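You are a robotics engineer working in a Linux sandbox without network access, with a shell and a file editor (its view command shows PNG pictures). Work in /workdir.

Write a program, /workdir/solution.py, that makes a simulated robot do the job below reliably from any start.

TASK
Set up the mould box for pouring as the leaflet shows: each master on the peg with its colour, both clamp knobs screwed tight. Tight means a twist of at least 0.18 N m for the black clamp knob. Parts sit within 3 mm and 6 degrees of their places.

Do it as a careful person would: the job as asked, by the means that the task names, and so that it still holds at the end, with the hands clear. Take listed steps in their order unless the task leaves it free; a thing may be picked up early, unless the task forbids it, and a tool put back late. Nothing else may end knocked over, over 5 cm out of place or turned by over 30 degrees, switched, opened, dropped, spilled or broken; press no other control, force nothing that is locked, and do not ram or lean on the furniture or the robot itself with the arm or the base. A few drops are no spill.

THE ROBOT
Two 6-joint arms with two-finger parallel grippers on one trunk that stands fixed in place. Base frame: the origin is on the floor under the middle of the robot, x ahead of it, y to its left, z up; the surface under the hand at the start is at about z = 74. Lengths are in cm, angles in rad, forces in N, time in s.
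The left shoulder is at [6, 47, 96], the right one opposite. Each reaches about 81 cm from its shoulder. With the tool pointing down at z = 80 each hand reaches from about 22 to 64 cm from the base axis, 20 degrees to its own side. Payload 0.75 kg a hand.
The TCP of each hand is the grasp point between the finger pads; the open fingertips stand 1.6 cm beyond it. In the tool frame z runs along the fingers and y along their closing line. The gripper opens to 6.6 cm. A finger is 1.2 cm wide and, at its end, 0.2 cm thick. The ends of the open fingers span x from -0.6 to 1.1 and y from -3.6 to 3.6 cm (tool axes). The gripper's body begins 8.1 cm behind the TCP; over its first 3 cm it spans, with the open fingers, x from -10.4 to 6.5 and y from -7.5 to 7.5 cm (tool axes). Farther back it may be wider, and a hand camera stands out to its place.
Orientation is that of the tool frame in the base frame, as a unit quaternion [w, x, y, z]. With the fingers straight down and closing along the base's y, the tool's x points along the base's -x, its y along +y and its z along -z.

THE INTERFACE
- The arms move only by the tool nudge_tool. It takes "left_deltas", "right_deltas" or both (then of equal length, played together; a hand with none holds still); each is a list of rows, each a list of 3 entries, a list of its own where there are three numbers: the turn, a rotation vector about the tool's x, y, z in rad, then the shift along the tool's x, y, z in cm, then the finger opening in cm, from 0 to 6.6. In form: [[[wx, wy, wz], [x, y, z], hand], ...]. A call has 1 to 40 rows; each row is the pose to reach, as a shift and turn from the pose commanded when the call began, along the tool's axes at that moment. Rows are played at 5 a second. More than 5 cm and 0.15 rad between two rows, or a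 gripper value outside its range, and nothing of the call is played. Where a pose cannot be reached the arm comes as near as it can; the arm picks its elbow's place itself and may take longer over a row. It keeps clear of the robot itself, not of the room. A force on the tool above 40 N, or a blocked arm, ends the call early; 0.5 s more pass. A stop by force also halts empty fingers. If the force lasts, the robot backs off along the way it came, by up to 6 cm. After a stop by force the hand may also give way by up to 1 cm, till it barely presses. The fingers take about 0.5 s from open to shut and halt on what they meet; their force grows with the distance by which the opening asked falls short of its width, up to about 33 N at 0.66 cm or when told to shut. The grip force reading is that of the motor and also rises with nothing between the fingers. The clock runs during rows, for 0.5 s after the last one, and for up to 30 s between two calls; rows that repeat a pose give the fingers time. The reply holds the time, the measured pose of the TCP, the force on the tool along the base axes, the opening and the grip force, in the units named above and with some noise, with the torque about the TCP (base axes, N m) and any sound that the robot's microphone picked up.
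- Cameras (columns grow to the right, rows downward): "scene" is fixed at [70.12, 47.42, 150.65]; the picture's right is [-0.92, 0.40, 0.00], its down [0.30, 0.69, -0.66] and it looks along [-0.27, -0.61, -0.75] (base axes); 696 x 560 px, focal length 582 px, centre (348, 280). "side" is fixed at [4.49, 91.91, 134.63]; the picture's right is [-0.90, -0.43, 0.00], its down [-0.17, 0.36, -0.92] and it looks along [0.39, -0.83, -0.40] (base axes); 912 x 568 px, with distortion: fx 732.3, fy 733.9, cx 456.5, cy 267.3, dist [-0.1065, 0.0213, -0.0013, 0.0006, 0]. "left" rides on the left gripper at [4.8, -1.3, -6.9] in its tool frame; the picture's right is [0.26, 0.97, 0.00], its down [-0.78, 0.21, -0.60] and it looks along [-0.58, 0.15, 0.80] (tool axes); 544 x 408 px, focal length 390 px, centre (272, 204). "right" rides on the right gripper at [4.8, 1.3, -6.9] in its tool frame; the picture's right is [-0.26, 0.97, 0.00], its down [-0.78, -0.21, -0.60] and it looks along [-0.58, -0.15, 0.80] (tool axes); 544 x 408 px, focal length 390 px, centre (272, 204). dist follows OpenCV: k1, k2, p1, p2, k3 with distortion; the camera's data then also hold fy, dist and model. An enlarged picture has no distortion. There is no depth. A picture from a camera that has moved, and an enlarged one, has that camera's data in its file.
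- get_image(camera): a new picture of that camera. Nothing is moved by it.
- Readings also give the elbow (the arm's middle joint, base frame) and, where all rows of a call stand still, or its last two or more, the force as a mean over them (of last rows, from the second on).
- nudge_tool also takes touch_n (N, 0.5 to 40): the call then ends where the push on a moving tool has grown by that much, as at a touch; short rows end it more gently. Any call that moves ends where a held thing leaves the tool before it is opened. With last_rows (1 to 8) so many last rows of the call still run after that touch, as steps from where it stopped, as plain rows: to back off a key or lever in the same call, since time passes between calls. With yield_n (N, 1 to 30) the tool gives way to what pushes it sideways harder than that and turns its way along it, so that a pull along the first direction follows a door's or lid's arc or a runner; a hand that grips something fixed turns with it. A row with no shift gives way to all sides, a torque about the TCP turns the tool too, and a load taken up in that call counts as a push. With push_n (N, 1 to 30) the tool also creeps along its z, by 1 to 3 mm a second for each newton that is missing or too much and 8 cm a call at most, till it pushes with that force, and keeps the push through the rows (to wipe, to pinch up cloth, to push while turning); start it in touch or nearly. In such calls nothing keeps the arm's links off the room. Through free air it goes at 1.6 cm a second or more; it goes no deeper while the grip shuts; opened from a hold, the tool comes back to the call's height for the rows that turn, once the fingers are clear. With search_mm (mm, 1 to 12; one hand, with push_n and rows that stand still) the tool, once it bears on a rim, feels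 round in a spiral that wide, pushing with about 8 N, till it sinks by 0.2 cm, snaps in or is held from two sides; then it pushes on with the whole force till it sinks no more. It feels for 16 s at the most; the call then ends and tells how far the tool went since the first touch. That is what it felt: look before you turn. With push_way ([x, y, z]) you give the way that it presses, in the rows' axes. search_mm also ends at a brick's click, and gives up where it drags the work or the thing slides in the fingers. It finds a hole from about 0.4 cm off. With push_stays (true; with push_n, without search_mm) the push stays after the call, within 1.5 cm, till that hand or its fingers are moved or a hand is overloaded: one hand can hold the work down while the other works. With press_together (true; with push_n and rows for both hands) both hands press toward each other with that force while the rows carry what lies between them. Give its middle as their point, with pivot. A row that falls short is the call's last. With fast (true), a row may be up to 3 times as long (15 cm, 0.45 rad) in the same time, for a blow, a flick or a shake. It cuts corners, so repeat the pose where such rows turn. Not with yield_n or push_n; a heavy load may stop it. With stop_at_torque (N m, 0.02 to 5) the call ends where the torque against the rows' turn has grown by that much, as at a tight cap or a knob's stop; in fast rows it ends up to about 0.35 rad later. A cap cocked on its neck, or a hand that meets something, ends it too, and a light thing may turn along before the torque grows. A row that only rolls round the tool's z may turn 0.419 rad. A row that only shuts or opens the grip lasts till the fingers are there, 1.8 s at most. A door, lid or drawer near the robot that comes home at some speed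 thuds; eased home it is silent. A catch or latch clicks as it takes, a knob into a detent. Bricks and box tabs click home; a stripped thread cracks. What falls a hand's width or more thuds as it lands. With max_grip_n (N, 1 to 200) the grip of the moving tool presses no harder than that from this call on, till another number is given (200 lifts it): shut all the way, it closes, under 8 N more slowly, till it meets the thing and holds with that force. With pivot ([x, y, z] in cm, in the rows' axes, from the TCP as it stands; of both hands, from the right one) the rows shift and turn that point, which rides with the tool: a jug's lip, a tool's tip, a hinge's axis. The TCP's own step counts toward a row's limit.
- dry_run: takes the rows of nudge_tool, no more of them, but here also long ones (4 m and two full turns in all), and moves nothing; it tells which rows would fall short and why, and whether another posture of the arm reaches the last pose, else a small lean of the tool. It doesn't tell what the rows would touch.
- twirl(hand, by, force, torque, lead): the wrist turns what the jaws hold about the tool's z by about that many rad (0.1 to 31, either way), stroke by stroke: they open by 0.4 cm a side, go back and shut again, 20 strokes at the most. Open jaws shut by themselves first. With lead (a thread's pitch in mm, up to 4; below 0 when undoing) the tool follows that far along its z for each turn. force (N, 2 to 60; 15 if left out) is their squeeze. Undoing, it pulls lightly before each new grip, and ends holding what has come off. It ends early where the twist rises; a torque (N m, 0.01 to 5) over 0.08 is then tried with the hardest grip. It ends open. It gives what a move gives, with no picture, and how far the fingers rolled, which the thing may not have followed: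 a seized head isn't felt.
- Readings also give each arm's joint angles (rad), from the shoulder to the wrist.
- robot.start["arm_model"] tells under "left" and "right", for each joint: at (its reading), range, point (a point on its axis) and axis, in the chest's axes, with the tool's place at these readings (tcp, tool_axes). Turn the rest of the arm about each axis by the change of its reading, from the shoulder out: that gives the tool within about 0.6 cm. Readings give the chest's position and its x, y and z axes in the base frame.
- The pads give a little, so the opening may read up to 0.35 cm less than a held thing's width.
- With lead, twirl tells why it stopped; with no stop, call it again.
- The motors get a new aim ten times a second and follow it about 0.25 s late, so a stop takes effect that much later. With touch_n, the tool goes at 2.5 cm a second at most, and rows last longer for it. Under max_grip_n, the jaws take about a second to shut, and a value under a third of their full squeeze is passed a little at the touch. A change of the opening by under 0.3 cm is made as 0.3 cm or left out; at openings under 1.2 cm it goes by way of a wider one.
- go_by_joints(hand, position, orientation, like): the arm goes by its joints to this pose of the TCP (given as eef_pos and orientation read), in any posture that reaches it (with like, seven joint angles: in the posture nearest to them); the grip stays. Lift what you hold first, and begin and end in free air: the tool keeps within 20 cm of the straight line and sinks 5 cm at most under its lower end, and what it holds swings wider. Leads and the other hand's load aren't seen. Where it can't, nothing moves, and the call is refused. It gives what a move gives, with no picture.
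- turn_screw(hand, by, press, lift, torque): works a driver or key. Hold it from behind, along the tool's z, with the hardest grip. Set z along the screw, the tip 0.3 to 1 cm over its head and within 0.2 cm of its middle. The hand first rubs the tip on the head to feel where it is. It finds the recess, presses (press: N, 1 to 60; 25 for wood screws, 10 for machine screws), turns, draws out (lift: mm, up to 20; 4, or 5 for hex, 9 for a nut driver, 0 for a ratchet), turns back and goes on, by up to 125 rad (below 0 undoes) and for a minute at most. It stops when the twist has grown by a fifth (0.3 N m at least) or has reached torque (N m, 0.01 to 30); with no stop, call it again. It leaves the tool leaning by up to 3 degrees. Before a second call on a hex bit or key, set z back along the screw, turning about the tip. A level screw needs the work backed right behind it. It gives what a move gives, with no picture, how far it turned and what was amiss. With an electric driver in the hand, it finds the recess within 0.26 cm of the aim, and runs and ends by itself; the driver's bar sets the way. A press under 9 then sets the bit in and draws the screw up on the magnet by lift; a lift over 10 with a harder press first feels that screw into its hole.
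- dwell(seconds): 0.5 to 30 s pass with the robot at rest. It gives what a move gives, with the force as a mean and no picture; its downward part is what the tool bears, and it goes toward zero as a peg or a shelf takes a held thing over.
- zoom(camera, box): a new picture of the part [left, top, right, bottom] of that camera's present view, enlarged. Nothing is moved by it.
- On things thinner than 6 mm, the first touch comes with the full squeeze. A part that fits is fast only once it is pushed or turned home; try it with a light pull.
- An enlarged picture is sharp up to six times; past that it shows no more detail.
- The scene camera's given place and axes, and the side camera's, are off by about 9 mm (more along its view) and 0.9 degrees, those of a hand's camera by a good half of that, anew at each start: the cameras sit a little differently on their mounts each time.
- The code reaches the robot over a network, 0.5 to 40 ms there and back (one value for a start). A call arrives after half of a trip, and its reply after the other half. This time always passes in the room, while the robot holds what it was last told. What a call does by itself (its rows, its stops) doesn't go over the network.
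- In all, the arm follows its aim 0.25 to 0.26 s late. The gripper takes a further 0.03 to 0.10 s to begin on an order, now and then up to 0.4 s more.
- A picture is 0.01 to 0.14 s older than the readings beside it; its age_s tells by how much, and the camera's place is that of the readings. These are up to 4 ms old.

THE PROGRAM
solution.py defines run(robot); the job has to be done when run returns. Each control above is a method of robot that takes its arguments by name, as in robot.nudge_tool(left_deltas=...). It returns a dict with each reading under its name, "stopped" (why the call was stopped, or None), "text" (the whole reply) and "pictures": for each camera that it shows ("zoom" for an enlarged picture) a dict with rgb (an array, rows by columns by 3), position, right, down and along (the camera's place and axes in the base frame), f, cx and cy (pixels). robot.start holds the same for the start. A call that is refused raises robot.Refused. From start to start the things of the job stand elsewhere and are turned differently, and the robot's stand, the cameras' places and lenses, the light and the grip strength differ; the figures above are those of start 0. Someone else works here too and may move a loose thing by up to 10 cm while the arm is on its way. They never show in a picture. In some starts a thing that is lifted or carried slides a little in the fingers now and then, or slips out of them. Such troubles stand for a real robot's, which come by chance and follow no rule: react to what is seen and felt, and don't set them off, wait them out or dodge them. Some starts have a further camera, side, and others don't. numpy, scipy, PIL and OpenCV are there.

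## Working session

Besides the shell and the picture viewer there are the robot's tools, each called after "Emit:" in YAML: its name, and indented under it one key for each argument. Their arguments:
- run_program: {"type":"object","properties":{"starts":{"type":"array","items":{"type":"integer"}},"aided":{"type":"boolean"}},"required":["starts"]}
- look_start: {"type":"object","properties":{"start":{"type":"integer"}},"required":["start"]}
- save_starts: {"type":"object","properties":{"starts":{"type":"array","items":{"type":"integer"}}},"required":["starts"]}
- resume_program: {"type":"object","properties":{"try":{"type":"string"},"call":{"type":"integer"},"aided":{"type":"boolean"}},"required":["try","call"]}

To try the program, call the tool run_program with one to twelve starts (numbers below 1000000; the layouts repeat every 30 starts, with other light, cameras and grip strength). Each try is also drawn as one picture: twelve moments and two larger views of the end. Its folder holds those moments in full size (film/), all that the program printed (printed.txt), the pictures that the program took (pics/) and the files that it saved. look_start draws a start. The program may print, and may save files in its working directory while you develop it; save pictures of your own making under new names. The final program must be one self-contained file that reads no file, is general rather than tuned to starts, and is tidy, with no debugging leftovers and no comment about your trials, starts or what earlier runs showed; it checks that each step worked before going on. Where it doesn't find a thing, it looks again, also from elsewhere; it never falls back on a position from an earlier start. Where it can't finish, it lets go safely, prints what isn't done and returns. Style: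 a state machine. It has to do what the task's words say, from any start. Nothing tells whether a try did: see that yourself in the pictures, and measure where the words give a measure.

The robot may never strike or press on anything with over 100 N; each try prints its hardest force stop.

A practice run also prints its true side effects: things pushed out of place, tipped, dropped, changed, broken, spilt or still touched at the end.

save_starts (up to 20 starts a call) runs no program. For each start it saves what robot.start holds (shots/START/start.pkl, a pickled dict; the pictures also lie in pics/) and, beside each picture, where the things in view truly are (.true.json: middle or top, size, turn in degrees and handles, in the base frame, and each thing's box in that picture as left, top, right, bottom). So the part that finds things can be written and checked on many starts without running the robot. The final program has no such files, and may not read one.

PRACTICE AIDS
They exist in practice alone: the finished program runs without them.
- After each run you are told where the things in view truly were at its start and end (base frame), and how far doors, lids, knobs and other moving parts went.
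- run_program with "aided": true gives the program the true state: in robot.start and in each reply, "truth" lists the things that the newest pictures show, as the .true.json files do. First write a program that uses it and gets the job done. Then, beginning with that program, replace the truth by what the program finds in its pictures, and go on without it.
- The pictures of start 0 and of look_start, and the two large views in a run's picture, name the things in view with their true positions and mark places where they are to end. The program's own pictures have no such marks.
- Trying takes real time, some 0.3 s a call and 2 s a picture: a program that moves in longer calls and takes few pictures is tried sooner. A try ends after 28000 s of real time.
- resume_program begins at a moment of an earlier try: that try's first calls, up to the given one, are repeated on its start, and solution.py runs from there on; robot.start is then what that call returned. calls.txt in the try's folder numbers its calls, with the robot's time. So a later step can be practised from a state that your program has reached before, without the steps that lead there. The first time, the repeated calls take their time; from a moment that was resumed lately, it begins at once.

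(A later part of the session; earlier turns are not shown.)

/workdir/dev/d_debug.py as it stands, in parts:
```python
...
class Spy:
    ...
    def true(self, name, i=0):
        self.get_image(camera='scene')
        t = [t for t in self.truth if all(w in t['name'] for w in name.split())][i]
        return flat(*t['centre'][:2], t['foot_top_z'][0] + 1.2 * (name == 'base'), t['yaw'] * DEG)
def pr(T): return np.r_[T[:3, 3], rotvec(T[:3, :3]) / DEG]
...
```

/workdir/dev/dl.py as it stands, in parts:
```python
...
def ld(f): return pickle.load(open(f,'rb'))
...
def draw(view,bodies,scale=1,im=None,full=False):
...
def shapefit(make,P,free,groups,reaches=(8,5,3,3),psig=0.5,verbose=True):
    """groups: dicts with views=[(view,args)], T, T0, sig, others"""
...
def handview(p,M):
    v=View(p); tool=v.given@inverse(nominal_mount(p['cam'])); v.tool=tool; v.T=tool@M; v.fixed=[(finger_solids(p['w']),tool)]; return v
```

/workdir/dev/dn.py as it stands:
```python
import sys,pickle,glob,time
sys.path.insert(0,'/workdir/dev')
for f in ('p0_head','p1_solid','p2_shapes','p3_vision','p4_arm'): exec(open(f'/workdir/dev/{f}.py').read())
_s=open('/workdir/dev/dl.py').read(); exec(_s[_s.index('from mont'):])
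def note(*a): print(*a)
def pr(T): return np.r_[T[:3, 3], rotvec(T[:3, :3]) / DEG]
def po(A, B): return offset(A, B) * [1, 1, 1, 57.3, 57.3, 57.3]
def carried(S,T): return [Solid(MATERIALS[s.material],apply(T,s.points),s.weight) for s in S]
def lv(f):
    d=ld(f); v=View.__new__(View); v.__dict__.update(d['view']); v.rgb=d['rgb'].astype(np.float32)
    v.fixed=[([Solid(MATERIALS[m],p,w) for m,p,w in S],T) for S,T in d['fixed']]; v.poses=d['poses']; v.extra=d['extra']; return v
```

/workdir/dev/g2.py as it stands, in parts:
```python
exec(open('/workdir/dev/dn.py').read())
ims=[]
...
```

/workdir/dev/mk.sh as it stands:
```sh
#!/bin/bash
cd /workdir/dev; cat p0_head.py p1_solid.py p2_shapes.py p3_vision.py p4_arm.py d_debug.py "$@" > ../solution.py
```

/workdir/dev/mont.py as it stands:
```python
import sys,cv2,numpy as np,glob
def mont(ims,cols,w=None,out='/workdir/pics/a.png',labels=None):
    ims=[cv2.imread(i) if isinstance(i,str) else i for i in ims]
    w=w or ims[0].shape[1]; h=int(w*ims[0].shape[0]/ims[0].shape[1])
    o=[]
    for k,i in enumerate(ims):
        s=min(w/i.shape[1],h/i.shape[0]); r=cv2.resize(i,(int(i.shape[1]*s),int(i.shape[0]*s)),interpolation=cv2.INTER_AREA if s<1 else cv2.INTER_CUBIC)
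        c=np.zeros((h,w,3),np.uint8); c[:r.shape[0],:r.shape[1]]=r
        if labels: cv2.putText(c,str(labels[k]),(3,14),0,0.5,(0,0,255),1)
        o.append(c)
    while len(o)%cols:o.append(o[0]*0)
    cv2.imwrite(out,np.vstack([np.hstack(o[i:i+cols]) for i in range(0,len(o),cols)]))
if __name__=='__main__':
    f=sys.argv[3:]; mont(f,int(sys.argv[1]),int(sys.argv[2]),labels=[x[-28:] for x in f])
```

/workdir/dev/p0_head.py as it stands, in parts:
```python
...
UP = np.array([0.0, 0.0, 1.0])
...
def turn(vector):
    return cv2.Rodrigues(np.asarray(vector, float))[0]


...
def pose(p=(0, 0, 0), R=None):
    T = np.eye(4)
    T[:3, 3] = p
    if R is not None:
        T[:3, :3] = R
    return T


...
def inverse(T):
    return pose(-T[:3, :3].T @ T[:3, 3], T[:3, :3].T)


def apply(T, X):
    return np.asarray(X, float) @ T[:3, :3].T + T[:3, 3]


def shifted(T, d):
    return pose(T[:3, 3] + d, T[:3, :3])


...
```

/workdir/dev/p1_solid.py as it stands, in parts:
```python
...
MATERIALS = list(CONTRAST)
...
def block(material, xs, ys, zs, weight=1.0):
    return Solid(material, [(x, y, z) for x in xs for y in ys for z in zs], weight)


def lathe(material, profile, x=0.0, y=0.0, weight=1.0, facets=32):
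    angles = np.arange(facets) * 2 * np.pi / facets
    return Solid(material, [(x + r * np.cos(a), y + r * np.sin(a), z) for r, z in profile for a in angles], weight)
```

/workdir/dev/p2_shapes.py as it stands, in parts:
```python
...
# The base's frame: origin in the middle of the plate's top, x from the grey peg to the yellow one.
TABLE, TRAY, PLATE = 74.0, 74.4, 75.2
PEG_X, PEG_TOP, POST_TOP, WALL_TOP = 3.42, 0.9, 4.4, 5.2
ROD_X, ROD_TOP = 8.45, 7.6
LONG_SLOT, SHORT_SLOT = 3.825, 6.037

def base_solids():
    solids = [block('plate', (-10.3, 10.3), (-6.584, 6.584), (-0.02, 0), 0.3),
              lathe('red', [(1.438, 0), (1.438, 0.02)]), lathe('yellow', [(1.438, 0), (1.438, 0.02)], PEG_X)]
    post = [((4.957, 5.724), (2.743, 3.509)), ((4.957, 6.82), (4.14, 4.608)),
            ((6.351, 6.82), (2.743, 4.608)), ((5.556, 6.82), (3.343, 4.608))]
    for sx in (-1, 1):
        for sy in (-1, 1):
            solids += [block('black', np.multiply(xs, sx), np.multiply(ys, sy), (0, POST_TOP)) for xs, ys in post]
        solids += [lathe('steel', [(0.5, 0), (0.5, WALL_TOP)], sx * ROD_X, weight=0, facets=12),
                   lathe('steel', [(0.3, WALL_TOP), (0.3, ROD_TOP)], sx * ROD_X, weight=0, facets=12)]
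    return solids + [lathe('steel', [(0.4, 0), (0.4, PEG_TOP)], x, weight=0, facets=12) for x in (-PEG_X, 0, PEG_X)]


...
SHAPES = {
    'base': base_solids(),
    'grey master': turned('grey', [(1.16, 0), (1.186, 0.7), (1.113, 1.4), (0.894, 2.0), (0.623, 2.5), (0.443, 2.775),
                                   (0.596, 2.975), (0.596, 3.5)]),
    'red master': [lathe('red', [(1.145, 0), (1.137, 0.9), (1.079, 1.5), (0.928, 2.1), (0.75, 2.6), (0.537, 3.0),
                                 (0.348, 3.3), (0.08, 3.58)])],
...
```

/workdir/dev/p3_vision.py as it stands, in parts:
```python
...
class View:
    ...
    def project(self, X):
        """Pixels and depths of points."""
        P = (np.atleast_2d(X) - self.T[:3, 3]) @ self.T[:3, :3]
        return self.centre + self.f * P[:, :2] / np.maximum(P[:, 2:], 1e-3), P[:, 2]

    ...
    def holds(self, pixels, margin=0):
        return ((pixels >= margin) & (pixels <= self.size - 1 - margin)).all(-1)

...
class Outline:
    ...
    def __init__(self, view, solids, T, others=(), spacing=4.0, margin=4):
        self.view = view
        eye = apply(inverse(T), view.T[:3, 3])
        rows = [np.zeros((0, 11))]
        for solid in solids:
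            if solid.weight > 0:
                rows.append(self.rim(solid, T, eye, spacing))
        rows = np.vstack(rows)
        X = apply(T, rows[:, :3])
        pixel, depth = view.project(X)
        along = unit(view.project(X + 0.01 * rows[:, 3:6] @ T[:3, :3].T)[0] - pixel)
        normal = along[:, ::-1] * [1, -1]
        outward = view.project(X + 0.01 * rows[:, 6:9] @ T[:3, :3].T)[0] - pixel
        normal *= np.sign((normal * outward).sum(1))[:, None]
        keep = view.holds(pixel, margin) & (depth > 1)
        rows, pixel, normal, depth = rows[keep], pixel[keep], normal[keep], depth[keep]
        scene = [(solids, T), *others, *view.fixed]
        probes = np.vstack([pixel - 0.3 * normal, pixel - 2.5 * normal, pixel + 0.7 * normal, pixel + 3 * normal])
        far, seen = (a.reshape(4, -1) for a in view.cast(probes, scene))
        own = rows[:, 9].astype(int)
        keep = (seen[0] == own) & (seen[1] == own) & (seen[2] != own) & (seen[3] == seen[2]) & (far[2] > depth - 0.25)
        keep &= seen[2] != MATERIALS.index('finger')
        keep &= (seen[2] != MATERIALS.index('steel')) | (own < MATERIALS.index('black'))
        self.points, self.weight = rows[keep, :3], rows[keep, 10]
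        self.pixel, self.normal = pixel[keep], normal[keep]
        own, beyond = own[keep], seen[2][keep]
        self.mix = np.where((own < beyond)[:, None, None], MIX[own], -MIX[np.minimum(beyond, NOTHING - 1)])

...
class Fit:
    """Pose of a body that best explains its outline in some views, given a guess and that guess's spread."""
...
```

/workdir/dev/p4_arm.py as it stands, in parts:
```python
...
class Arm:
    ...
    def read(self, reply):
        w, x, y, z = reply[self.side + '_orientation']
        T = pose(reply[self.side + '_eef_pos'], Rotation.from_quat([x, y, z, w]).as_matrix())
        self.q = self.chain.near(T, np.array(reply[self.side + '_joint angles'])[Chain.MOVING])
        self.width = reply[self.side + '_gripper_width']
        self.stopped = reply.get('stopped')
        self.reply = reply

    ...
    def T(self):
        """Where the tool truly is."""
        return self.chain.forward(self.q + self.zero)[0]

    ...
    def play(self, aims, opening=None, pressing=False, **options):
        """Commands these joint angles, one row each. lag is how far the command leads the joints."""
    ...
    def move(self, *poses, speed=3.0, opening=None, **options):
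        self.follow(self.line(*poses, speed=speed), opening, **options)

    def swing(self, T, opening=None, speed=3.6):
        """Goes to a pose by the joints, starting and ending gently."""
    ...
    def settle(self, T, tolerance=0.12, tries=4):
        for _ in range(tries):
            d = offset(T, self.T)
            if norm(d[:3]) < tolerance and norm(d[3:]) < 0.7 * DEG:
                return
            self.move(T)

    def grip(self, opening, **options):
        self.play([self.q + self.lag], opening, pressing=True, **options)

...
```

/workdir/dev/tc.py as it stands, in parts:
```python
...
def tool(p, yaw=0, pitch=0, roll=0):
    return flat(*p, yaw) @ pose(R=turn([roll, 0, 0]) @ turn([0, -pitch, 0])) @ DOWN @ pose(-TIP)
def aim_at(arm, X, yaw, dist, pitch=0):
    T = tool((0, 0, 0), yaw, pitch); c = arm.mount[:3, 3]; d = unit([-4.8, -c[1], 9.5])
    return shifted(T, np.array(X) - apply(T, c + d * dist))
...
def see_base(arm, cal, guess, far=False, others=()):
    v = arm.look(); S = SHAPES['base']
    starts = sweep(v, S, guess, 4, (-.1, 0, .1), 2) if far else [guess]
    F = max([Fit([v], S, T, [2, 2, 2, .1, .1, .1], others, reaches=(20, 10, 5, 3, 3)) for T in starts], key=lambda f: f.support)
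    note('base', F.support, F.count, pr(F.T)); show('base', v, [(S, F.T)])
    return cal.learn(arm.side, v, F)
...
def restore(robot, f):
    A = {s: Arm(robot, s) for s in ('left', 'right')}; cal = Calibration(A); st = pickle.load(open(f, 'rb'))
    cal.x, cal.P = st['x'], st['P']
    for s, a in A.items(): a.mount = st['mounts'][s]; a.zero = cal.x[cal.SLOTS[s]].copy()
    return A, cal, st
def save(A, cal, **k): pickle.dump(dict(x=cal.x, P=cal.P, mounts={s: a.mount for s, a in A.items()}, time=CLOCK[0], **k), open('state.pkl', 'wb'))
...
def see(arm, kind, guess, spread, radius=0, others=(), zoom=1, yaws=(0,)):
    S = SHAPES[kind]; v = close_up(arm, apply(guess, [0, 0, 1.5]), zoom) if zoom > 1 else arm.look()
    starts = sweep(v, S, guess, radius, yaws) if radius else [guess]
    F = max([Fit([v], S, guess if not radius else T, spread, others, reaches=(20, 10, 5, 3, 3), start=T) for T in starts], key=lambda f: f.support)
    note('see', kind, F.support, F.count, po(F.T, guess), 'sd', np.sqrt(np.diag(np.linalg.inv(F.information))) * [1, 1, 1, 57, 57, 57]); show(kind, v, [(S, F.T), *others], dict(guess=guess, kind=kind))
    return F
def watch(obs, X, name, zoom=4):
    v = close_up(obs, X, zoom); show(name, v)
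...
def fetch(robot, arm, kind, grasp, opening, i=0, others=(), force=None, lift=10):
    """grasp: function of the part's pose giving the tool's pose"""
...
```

View /workdir/pics/a.png

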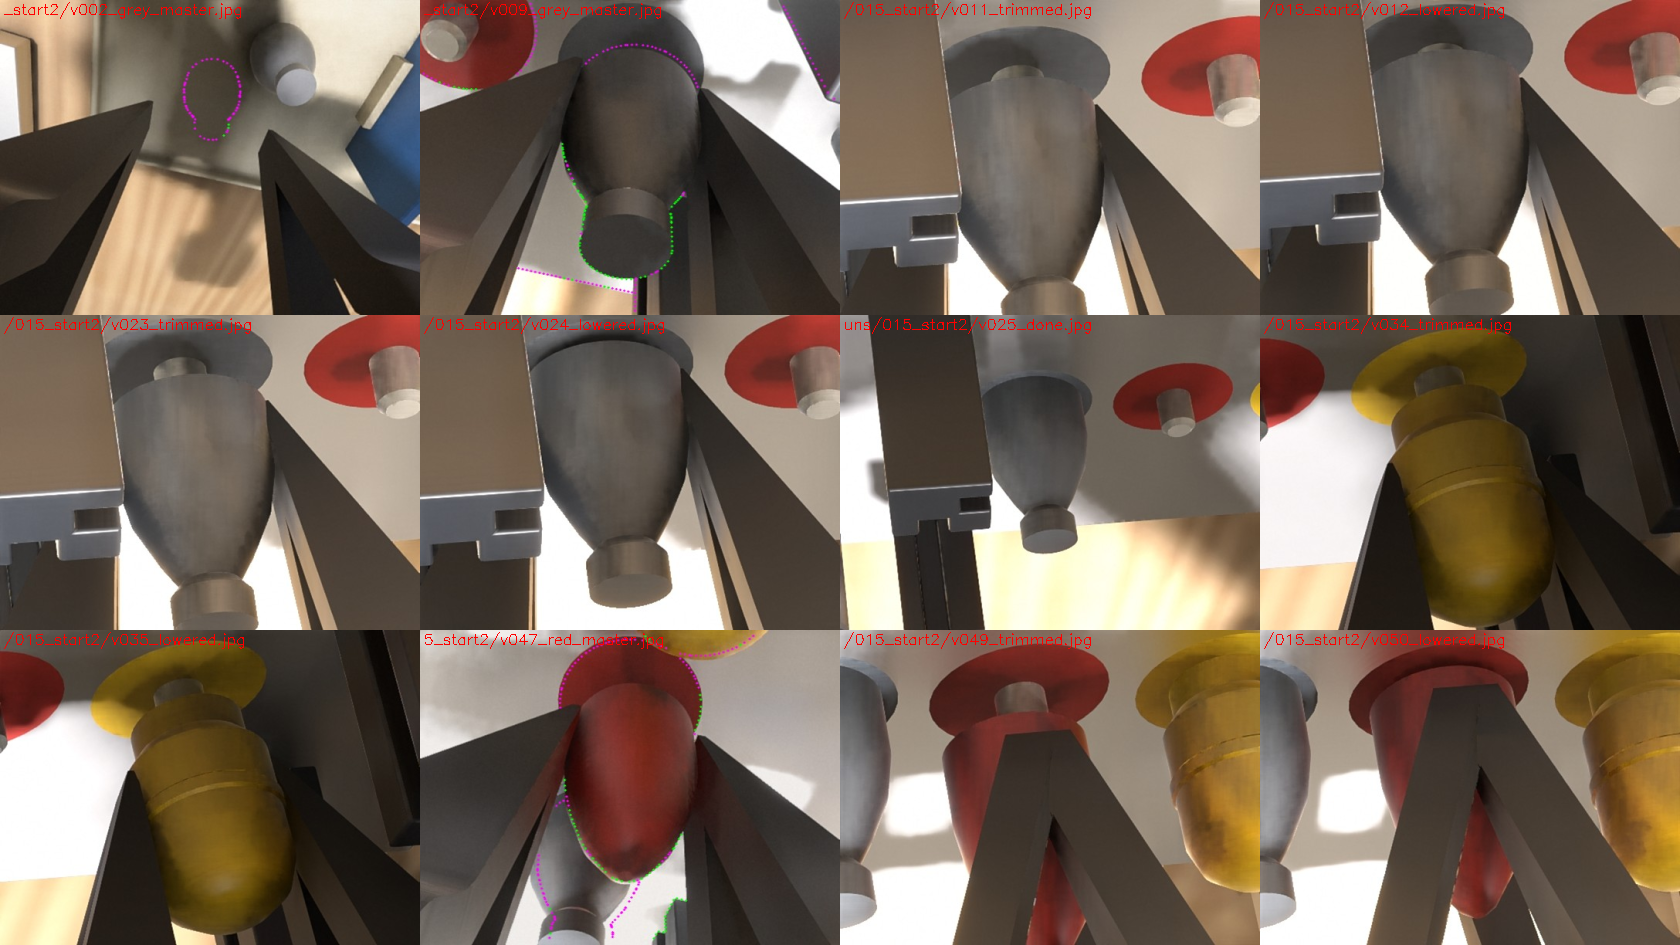

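```bash
cd /workdir/dev; sed -i 's/PEG_X, PEG_TOP, POST_TOP, WALL_TOP = 3.42, 0.9,/PEG_X, PEG_TOP, POST_TOP, WALL_TOP = 3.42, 1.15,/' p2_shapes.py
cat >> tc.py <<'E'
def search(arm, mm=4, n=8):
    way = (arm.T[:3, :3].T @ -UP).tolist()
    arm.play([arm.q + arm.lag] * 2, pressing=True, push_n=n, search_mm=mm, push_way=way); arm.lag[:] = 0
E
cat > t9.py <<'E'
def run(robot):
    robot = Spy(robot); A, cal, st = restore(robot, '/workdir/runs/012_start2/state.pkl'); L, R = A['left'], A['right']; B = st['B']
    R.swing(aim_at(R, B[:3, 3] + [0, 0, 3], 1.9, 28, 0.65))
    placed = []
    for kind, x, tipz, pyaw in (('grey master', -PEG_X, .6, -1.57), ('yellow master', PEG_X, .9, -1.57), ('red master', 0, .6, 0)):
        H = fetch(robot, L, kind, lambda P: tool(P[:3, 3] + [0, 0, tipz], -1.57, 0), 3.8)
        seat = lambda z, d=(0, 0): pose(apply(B, [x + d[0], d[1], z]), turn((pyaw + 1.57) * UP)) @ inverse(H)
        L.swing(seat(10)); B = see_base(L, cal, B, True, [(SHAPES[kind], L.T @ H)] + placed)
        for d in ((.25, 0), (0, .25), (-.2, -.2), (0, 0)):
            L.move(seat(PEG_TOP + 0.5, d), speed=2); L.settle(seat(PEG_TOP + 0.5, d), .2, 2)
            P = see(L, kind, L.T @ H, [.1, .1, .1, .02, .02, .001], others=[(SHAPES['base'], B)] + placed).T; H = inverse(L.T) @ P
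            B = see(L, 'base', B, [.2, .2, .2, .005, .005, .01], others=[(SHAPES[kind], P)] + placed).T
            note('before', pr(inverse(B) @ L.T @ H))
            search(L, 5, 6); now = inverse(B) @ L.T @ H; note('after', pr(now), L.reply['left_force']); watch(R, apply(B, [x, 0, 1.5]), 'lowered', 6)
            if d != (0, 0): L.move(shifted(L.T, 1.3 * UP), speed=.7)
        L.grip(3.2); L.move(shifted(L.T, 10 * UP)); watch(R, apply(B, [x, 0, 1.5]), 'done', 4)
        placed.append((SHAPES[kind], B @ pose((x, 0, 0))))
        note('true', pr(inverse(robot.true('base')) @ robot.true(kind)))
    save(A, cal, B=B)
E
./mk.sh tc.py t9.py
```

```text
(no output)
```

Emit:
resume_program:
  try: "012_start2"
  call: 43
  aided: true

```text
start 2: the program ran to its end; ended at 293 s after 146 calls; force stops 0; side effects: none; picture: runs/016_start2/film.png
truly, at the start (base frame, cm): mould box base middle [48.6, -13.5, 78.4], turned -166.0 degrees; grey nozzle master middle [48.0, 5.8, 76.1], turned -90.0 degrees; red nose master middle [48.0, 18.2, 76.2], turned -90.0 degrees; yellow tank master middle [48.0, 12.0, 76.2], turned -90.0 degrees; long mould wall middle [66.0, 15.5, 77.0], turned -90.0 degrees; short mould wall middle [55.5, 17.5, 77.0], turned -90.0 degrees; long mould wall middle [61.0, 15.5, 77.0], turned -90.0 degrees; short mould wall middle [55.5, 7.5, 77.0], turned -90.0 degrees; green clamp cross middle [61.0, -42.8, 75.7], turned -89.0 degrees; orange pouring cup middle [48.0, -37.0, 76.3], turned -89.0 degrees; black clamp knob middle [48.0, -43.8, 75.2], turned -89.0 degrees; black clamp knob middle [48.1, -50.0, 75.2], turned -89.0 degrees; grey mould tray middle [54.0, -42.9, 74.8], turned -89.0 degrees; cream mould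 tray middle [56.0, 12.0, 74.7], turned -90.0 degrees
truly, at the end (base frame, cm): mould box base middle [29.5, 0.3, 78.4], turned 177.0 degrees; grey nozzle master middle [33.6, -1.5, 77.5], turned -91.0 degrees; red nose master middle [29.5, 0.3, 77.2], turned 0.0 degrees; yellow tank master middle [26.1, 0.4, 77.2], turned -89.0 degrees; long mould wall middle [66.0, 15.5, 77.0], turned -90.0 degrees; short mould wall middle [55.5, 17.5, 77.0], turned -90.0 degrees; long mould wall middle [61.0, 15.5, 77.0], turned -90.0 degrees; short mould wall middle [55.5, 7.5, 77.0], turned -90.0 degrees; green clamp cross middle [61.0, -42.8, 75.7], turned -89.0 degrees; orange pouring cup middle [48.0, -37.0, 76.3], turned -89.0 degrees; black clamp knob middle [48.0, -43.8, 75.2], turned -89.0 degrees; cream mould tray middle [56.0, 12.0, 74.7], turned -90.0 degrees; grey mould tray middle [54.0, -42.9, 74.8], turned -89.0 degrees
```

```bash
cd /workdir; cat runs/016_start2/log.txt | sed 's/ sd \[.*//' | grep -v 'see \|settled\|at grasp\|in tool\|learn' | cut -c1-250
```

```text
  77.2 width 2.22
  79.2 lift change [-0.04 -0.01  0.06  0.49  0.16 -0.01] 2.22
  81.7 base 0.995 253 [ 29.89  -0.52  75.21  -0.47  -0.1  176.87]
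  85.3 before [  -3.32   -0.18    1.28   -2.36   -0.29 -177.47]
  93.9 STOPPED nudge_tool stopped in row 2 (left hand): it sank and bears again, or is held from two sides; the commanded pose is now the measured one
  93.9 TEXT the left tool went since the first touch: [0.03, -0.04, -0.53]
  93.9 TEXT stopped in row 2 (left hand): it sank and bears again, or is held from two sides; the commanded pose is now the measured one
  93.9 after [  -3.35   -0.1     0.53   -1.75   -0.84 -177.58] [-0.4, 1.4, 3.7]
  96.5 before [  -3.48    0.37    1.93    1.59   -1.1  -177.37]
 114.5 TEXT the left tool went since the first touch: [-0.24, 0.51, -0.45]
 114.5 after [  -3.18   -0.09    0.74    0.75    0.24 -175.59] [1.5, -3.0, 8.0]
 117.8 before [  -4.      0.47    1.46   -0.09    0.12 -179.19]
 134.5 TEXT the left tool went since the first touch: [-1.3, -0.29, -0.14]
 134.5 after [  -2.92    1.29    0.71   -2.53    3.85 -175.99] [6.9, -11.5, 6.6]
 136.9 before [  -3.22   -0.15    1.63    0.87   -1.28 -178.76]
 155.0 TEXT the left tool went since the first touch: [0.68, -0.7, -0.47]
 155.0 after [  -4.03    0.84    0.8     1.06   -0.95 -179.31] [-7.9, 12.0, 8.9]
 157.4 true [-4.19  1.58  0.2   0.    0.   92.  ]
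 164.9 width 2.15
 166.9 lift change [ 0.01 -0.02  0.    0.8   0.58 -0.06] 2.15
 169.7 base 0.938 390 [ 29.71   0.14  75.24  -0.67  -0.04 177.4 ]
 172.6 before [   3.45    0.54    1.59    1.02    0.28 -177.09]
 189.8 STOPPED nudge_tool stopped in row 2 (left hand): it sank and bears again, or is held from two sides; the commanded pose is now the measured one
 189.8 TEXT the left tool went since the first touch: [0.91, -0.3, -0.88]
 189.8 TEXT stopped in row 2 (left hand): it sank and bears again, or is held from two sides; the commanded pose is now the measured one
 189.8 after [   2.54    0.88    0.29    0.11    1.68 -176.58] [0.3, -0.3, 0.1]
 192.3 before [   3.5     0.19    1.57    1.14    0.4  -177.  ]
 200.2 STOPPED nudge_tool stopped in row 2 (left hand): it sank and bears again, or is held from two sides; the commanded pose is now the measured one
 200.2 TEXT the left tool went since the first touch: [0.72, -0.23, -0.89]
 200.2 TEXT stopped in row 2 (left hand): it sank and bears again, or is held from two sides; the commanded pose is now the measured one
 200.2 after [   2.45    0.89    0.33   -0.01    3.69 -176.42] [-0.2, -0.2, 1.6]
 201.9 before [   3.11   -0.12    1.51    0.9    -0.09 -176.81]
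 212.2 STOPPED nudge_tool stopped in row 2 (left hand): it sank and bears again, or is held from two sides; the commanded pose is now the measured one
 212.2 TEXT the left tool went since the first touch: [-0.56, 0.41, -0.89]
 212.2 TEXT stopped in row 2 (left hand): it sank and bears again, or is held from two sides; the commanded pose is now the measured one
 212.2 after [   3.52   -0.1     0.3    -0.8     2.08 -176.79] [0.7, -2.3, 5.5]
 215.3 before [   3.27    0.04    1.77    0.67    0.83 -176.73]
 224.0 STOPPED nudge_tool stopped in row 2 (left hand): it sank and bears again, or is held from two sides; the commanded pose is now the measured one
 224.0 TEXT the left tool went since the first touch: [-0.19, 0.13, -0.85]
 224.0 TEXT stopped in row 2 (left hand): it sank and bears again, or is held from two sides; the commanded pose is now the measured one
 224.0 after [   3.54   -0.16    0.38    0.29    0.9  -176.68] [0.1, -1.0, 4.0]
 226.3 true [ 3.4   0.08  0.2   0.    0.   94.  ]
 233.1 width 2.15
 235.1 lift change [ 0.02  0.   -0.05 -0.42  0.22  0.05] 2.15
 238.9 base 0.929 225 [ 29.61   0.29  75.21  -0.26   0.07 177.13]
 241.8 before [ -0.12   0.62   1.58   0.1   -0.23 -87.2 ]
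 252.8 STOPPED nudge_tool stopped in row 2 (left hand): it sank and bears again, or is held from two sides; the commanded pose is now the measured one
 252.8 TEXT the left tool went since the first touch: [0.92, 0.08, -0.91]
 252.8 TEXT stopped in row 2 (left hand): it sank and bears again, or is held from two sides; the commanded pose is now the measured one
 252.8 after [ -1.11   0.82   0.3    0.69   0.63 -87.27] [0.1, -0.8, 1.2]
 256.0 before [ -0.26   0.35   1.69   0.24   0.23 -87.08]
 263.8 STOPPED nudge_tool stopped in row 2 (left hand): it sank and bears again, or is held from two sides; the commanded pose is now the measured one
 263.8 TEXT the left tool went since the first touch: [0.45, -0.17, -0.92]
 263.8 TEXT stopped in row 2 (left hand): it sank and bears again, or is held from two sides; the commanded pose is now the measured one
 263.8 after [ -1.18   1.04   0.35   0.74   2.38 -86.55] [-1.0, 0.5, 1.6]
 265.5 before [ -0.27  -0.17   1.7    0.3   -0.68 -87.44]
 280.5 STOPPED nudge_tool stopped in row 2 (left hand): it sank and bears again, or is held from two sides; the commanded pose is now the measured one
 280.5 TEXT the left tool went since the first touch: [-0.58, 0.15, -0.9]
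 280.5 TEXT stopped in row 2 (left hand): it sank and bears again, or is held from two sides; the commanded pose is now the measured one
 280.5 after [  0.17   0.1    0.37   0.69   0.6  -87.3 ] [0.6, -2.4, 5.1]
 283.7 before [  0.1    0.07   1.64   0.34  -0.87 -87.64]
 290.6 STOPPED nudge_tool stopped in row 2 (left hand): it sank and bears again, or is held from two sides; the commanded pose is now the measured one
 290.6 TEXT the left tool went since the first touch: [-0.13, 0.08, -0.81]
 290.6 TEXT stopped in row 2 (left hand): it sank and bears again, or is held from two sides; the commanded pose is now the measured one
 290.6 after [  0.26   0.03   0.32   0.65  -0.41 -87.81] [-0.4, 0.0, 1.8]
 292.9 true [   0.     0.     0.2   -0.    -0.  -177. ]
```

```bash
cd /workdir/dev; cat f5.py | head -30; cat shapes_par.py; cat f6.py
```

```text
from dl import *
exec(open('p4_chain.py').read())
def calib(run,c):
    side={'r':'right','l':'left'}[c]; N=nominal_mount(side)
    p=ld(f'{run}/f{c}6.6.pkl'); v=View(p,N); S=finger_solids(p['w'])
    F=max([Fit([v],S,np.eye(4),[.5,.5,.6,.006,.006,.006],reaches=(30,14,6,3),start=pose((dx,0,dz))) for dx in (-.5,0,.5) for dz in (-.7,0,.7)],key=lambda F:F.support)
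    return inverse(F.T)@N
if __name__=='__main__':
  P,old=ld('basefits.pkl'); S=base_solids(P); out={}; MM={}
  for s in (2,6,10):
    run=f'/workdir/runs/007_start{s}'; M=calib(run,'r'); MM[s,'r']=M; MM[s,'l']=calib(run,'l'); out[s]=[]
    for k in range(45):
        p=ld(f'{run}/r{k:02d}.pkl'); v=handview(p,M); T0=tpose(p,'base',dz=1.2)
        F=max([Fit([v],S,T,[2,2,2,.1,.1,.1],reaches=(20,10,5,3,3)) for T in sweep(v,S,T0,5,(-.1,0,.1),2)],key=lambda f:f.support)
        out[s].append(dict(T=F.T,T0=T0,q=p['q'][Chain.MOVING],tool=v.tool,sup=F.support,cov=np.linalg.inv(F.information)))
    print(s,min(o['sup'] for o in out[s]))
  pickle.dump((out,MM),open('bf2.pkl','wb'))
def base_solids(P):
    S=[block('plate',(-P['lx'],P['lx']),(-P['ly'],P['ly']),(-0.02,0),0.3)]
    for sx in (-1,1):
        for sy in (-1,1):
            def b(x0,x1,y0,y1): S.append(block('black',(sx*x0,sx*x1),(sy*y0,sy*y1),(0,P['h'])))
            b(P['x0'],P['xa'],P['y0'],P['ya']); b(P['x0'],P['x1'],P['yb'],P['y1']); b(P['xb'],P['x1'],P['y0'],P['y1']); b(P['xd'],P['x1'],P['yd'],P['y1'])
        S.append(lathe('steel',[(P['rr'],0),(P['rr'],P['rs'])],sx*P['rx'],weight=0))
        S.append(lathe('steel',[(P['tr'],P['rs']),(P['tr'],P['rt'])],sx*P['rx'],weight=0))
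    for m,x in (('red',0),('yellow',P['px'])): S.append(lathe(m,[(P['dr'],0),(P['dr'],0.02)],x))
    for x in (-P['px'],0,P['px']): S.append(lathe('steel',[(P['pr'],0),(P['pr'],P['ph']-0.1),(P['pr']-0.1,P['ph'])],x,weight=0))
    return S
P0=dict(lx=10.3,ly=6.6,h=4.2,x0=5.0,x1=7.0,y0=2.8,y1=4.6,xa=5.6,ya=3.4,xb=6.3,yb=4.05,xd=5.55,yd=3.35,rx=8.45,rr=0.5,rs=5.2,tr=0.3,rt=7.6,px=3.4,dr=1.44,pr=0.4,ph=0.9)
def finger_solids(P,w):
    S=[]
    for s in (-1,1):
        pts=[(P['a0'],0,1.6),(P['a1'],0,1.6),(P['a0'],P['t0'],1.6),(P['a1'],P['t0'],1.6),
             (P['b0'],P['i0'],-4.5),(P['b1'],P['i1'],-4.5),(P['c0'],P['t1'],-4.5),(P['c1'],P['t2'],-4.5)]
        S.append(Solid('finger',[(x,s*(y+w/2+P['g']),z) for x,y,z in pts]))
    return S
PF=dict(a0=-.3,a1=.8,t0=0.15,b0=-2.4,b1=2.7,c0=-2.2,c1=2.1,t1=2.5,t2=2.6,g=0,i0=.6,i1=.6)
from dl import *
exec(open('p4_chain.py').read())
out,MM=ld('bf2.pkl')
for s in out:
    st=ld(f'/workdir/shots/{s}/start.pkl'); C=Chain(st['arm_model']['right'],pose(st['chest position']))
    D=out[s]; rows=[]
    for k,o in enumerate(D):
        T,J,pts=C.forward(o['q']); o['J']=J; o['pts']=pts
        true=o['T0']@inverse(o['T'])@o['tool']; o['e']=offset(true,o['tool']); o['fk']=offset(T,o['tool'])
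        o['dq']=np.linalg.solve(J,o['e'])
        if k<14: print(k,o['q'],'e',o['e']*[1,1,1,57.3,57.3,57.3],'dq',o['dq']*57.3)
    print('fk err',np.abs([o['fk'] for o in D]).max(0)*[1,1,1,57.3,57.3,57.3])
    print('mean dq',np.mean([o['dq'] for o in D],0)*57.3,'sd',np.std([o['dq'] for o in D],0)*57.3)
    print('mean e',np.mean([o['e'] for o in D],0)*[1,1,1,57.3,57.3,57.3],'sd',np.std([o['e'] for o in D],0)*[1,1,1,57.3,57.3,57.3])
```

```bash
cd /workdir/dev; cat > g3.py <<'E'
exec(open('/workdir/dev/dn.py').read())
def mk(P):
    S=[block('plate',(-P['lx'],P['lx']),(-P['ly'],P['ly']),(P['pz']-0.02,P['pz']),0.3)]
    for sx in (-1,1):
        for sy in (-1,1):
            def b(x0,x1,y0,y1): S.append(block('black',(sx*x0,sx*x1),(sy*y0,sy*y1),(0,P['h'])))
            b(P['x0'],P['xa'],P['y0'],P['ya']); b(P['x0'],P['x1'],P['yb'],P['y1']); b(P['xb'],P['x1'],P['y0'],P['y1']); b(P['xd'],P['x1'],P['yd'],P['y1'])
        S.append(lathe('steel',[(.5,0),(.5,5.2)],sx*8.45,weight=0,facets=12)); S.append(lathe('steel',[(.3,5.2),(.3,7.6)],sx*8.45,weight=0,facets=12))
    for m,x in (('red',0),('yellow',P['px'])): S.append(lathe(m,[(P['dr'],P['dz']-.02),(P['dr'],P['dz'])],x))
    for x in (-P['px'],0,P['px']): S.append(lathe('steel',[(P['pr'],P['dz']),(P['pr'],P['ph']-0.1),(P['pr']-0.1,P['ph'])],x,weight=1 if x>-1 else 0))
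    return S
P=dict(lx=10.3,ly=6.584,pz=0,h=4.4,x0=4.957,x1=6.82,y0=2.743,y1=4.608,xa=5.724,ya=3.509,xb=6.351,yb=4.14,xd=5.556,yd=3.343,px=3.42,dr=1.438,dz=0.02,pr=.4,ph=1.15)
src=open('/workdir/dev/p3_vision.py').read().replace("keep &= (seen[2] != MATERIALS.index('steel')) | (own < MATERIALS.index('black'))","keep &= ((seen[2] != MATERIALS.index('steel')) & (own != MATERIALS.index('steel'))) | (own < MATERIALS.index('black')) | (seen[2] < MATERIALS.index('black'))")
exec(src); _s=open('/workdir/dev/dl.py').read(); exec(_s[_s.index('from mont'):])
out,MM=ld('bf2.pkl'); G=[]
for s in (2,6,10):
    for k in range(0,45,2):
        p=ld(f'/workdir/runs/007_start{s}/r{k:02d}.pkl'); v=handview(p,MM[s,'r']); T=out[s][k]['T']
        G.append(dict(views=[(v,())],T=T,T0=T,sig=[2,2,2,.1,.1,.1]))
for f in glob.glob('/workdir/runs/01[24]_start2/v*_base.pkl'):
    v=lv(f); G.append(dict(views=[(v,())],T=v.poses[0],T0=v.poses[0],sig=[2,2,2,.1,.1,.1]))
print(len(G))
Q=shapefit(mk,P,[k for k in P if k not in ('x1',)],G,reaches=(5,3,3))
E
python3 g3.py
```

```text
82
reach 5 support 0.978 rms 0.312
reach 3 support 0.977 rms 0.314
reach 3 support 0.977 rms 0.313
lx=10.323, ly=6.599, pz=-0.120, h=4.333, x0=4.979, y0=2.766, y1=4.604, xa=5.726, ya=3.504, xb=6.367, yb=4.160, xd=5.569, yd=3.350, px=3.424, dr=1.440, dz=-0.062, pr=0.390, ph=0.823
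```

```bash
cd /workdir/dev; python3 - <<'E'
s=open('p2_shapes.py').read()
s=s.replace("TABLE, TRAY, PLATE = 74.0, 74.4, 75.2","TABLE, TRAY, PLATE = 74.0, 74.4, 75.4")
s=s.replace("3.42, 1.15, 4.4, 5.2","3.42, 0.92, 4.44, 5.2").replace("ROD_X, ROD_TOP = 8.45, 7.6","ROD_X, ROD_TOP = 8.45, 7.4")
s=s.replace("LONG_SLOT, SHORT_SLOT = 3.825, 6.037","LONG_SLOT, SHORT_SLOT = 3.83, 6.045")
s=s.replace("(-10.3, 10.3), (-6.584, 6.584)","(-10.32, 10.32), (-6.6, 6.6)")
s=s.replace("[(1.438, 0), (1.438, 0.02)]","[(1.44, 0), (1.44, 0.05)]")
s=s.replace("""((4.957, 5.724), (2.743, 3.509)), ((4.957, 6.82), (4.14, 4.608)),
            ((6.351, 6.82), (2.743, 4.608)), ((5.556, 6.82), (3.343, 4.608))""","""((4.975, 5.726), (2.762, 3.504)), ((4.975, 6.82), (4.156, 4.604)),
            ((6.364, 6.82), (2.762, 4.604)), ((5.567, 6.82), (3.35, 4.604))""")
open('p2_shapes.py','w').write(s)
E
cat > g4.py <<'E'
exec(open('/workdir/dev/dn.py').read())
out,MM=ld('bf2.pkl'); ims=[]
for s,k in ((2,3),(6,10),(10,20),(2,30)):
    p=ld(f'/workdir/runs/007_start{s}/r{k:02d}.pkl'); v=handview(p,MM[s,'r']); T=Fit([v],SHAPES['base'],out[s][k]['T'],[1,1,1,.1,.1,.1]).T
    im=draw(v,[(SHAPES['base'][-7:],T)],4,full=True)
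    for x in (-8.45,8.45):
        u=v.project(apply(T,[x,0,5.5]))[0][0]
        if v.holds(u,55): a,b=(u*4).astype(int); ims.append(im[b-200:b+200,a-200:a+200])
mont(ims[:8],4)
E
python3 g4.py
```

```text
(no output)
```

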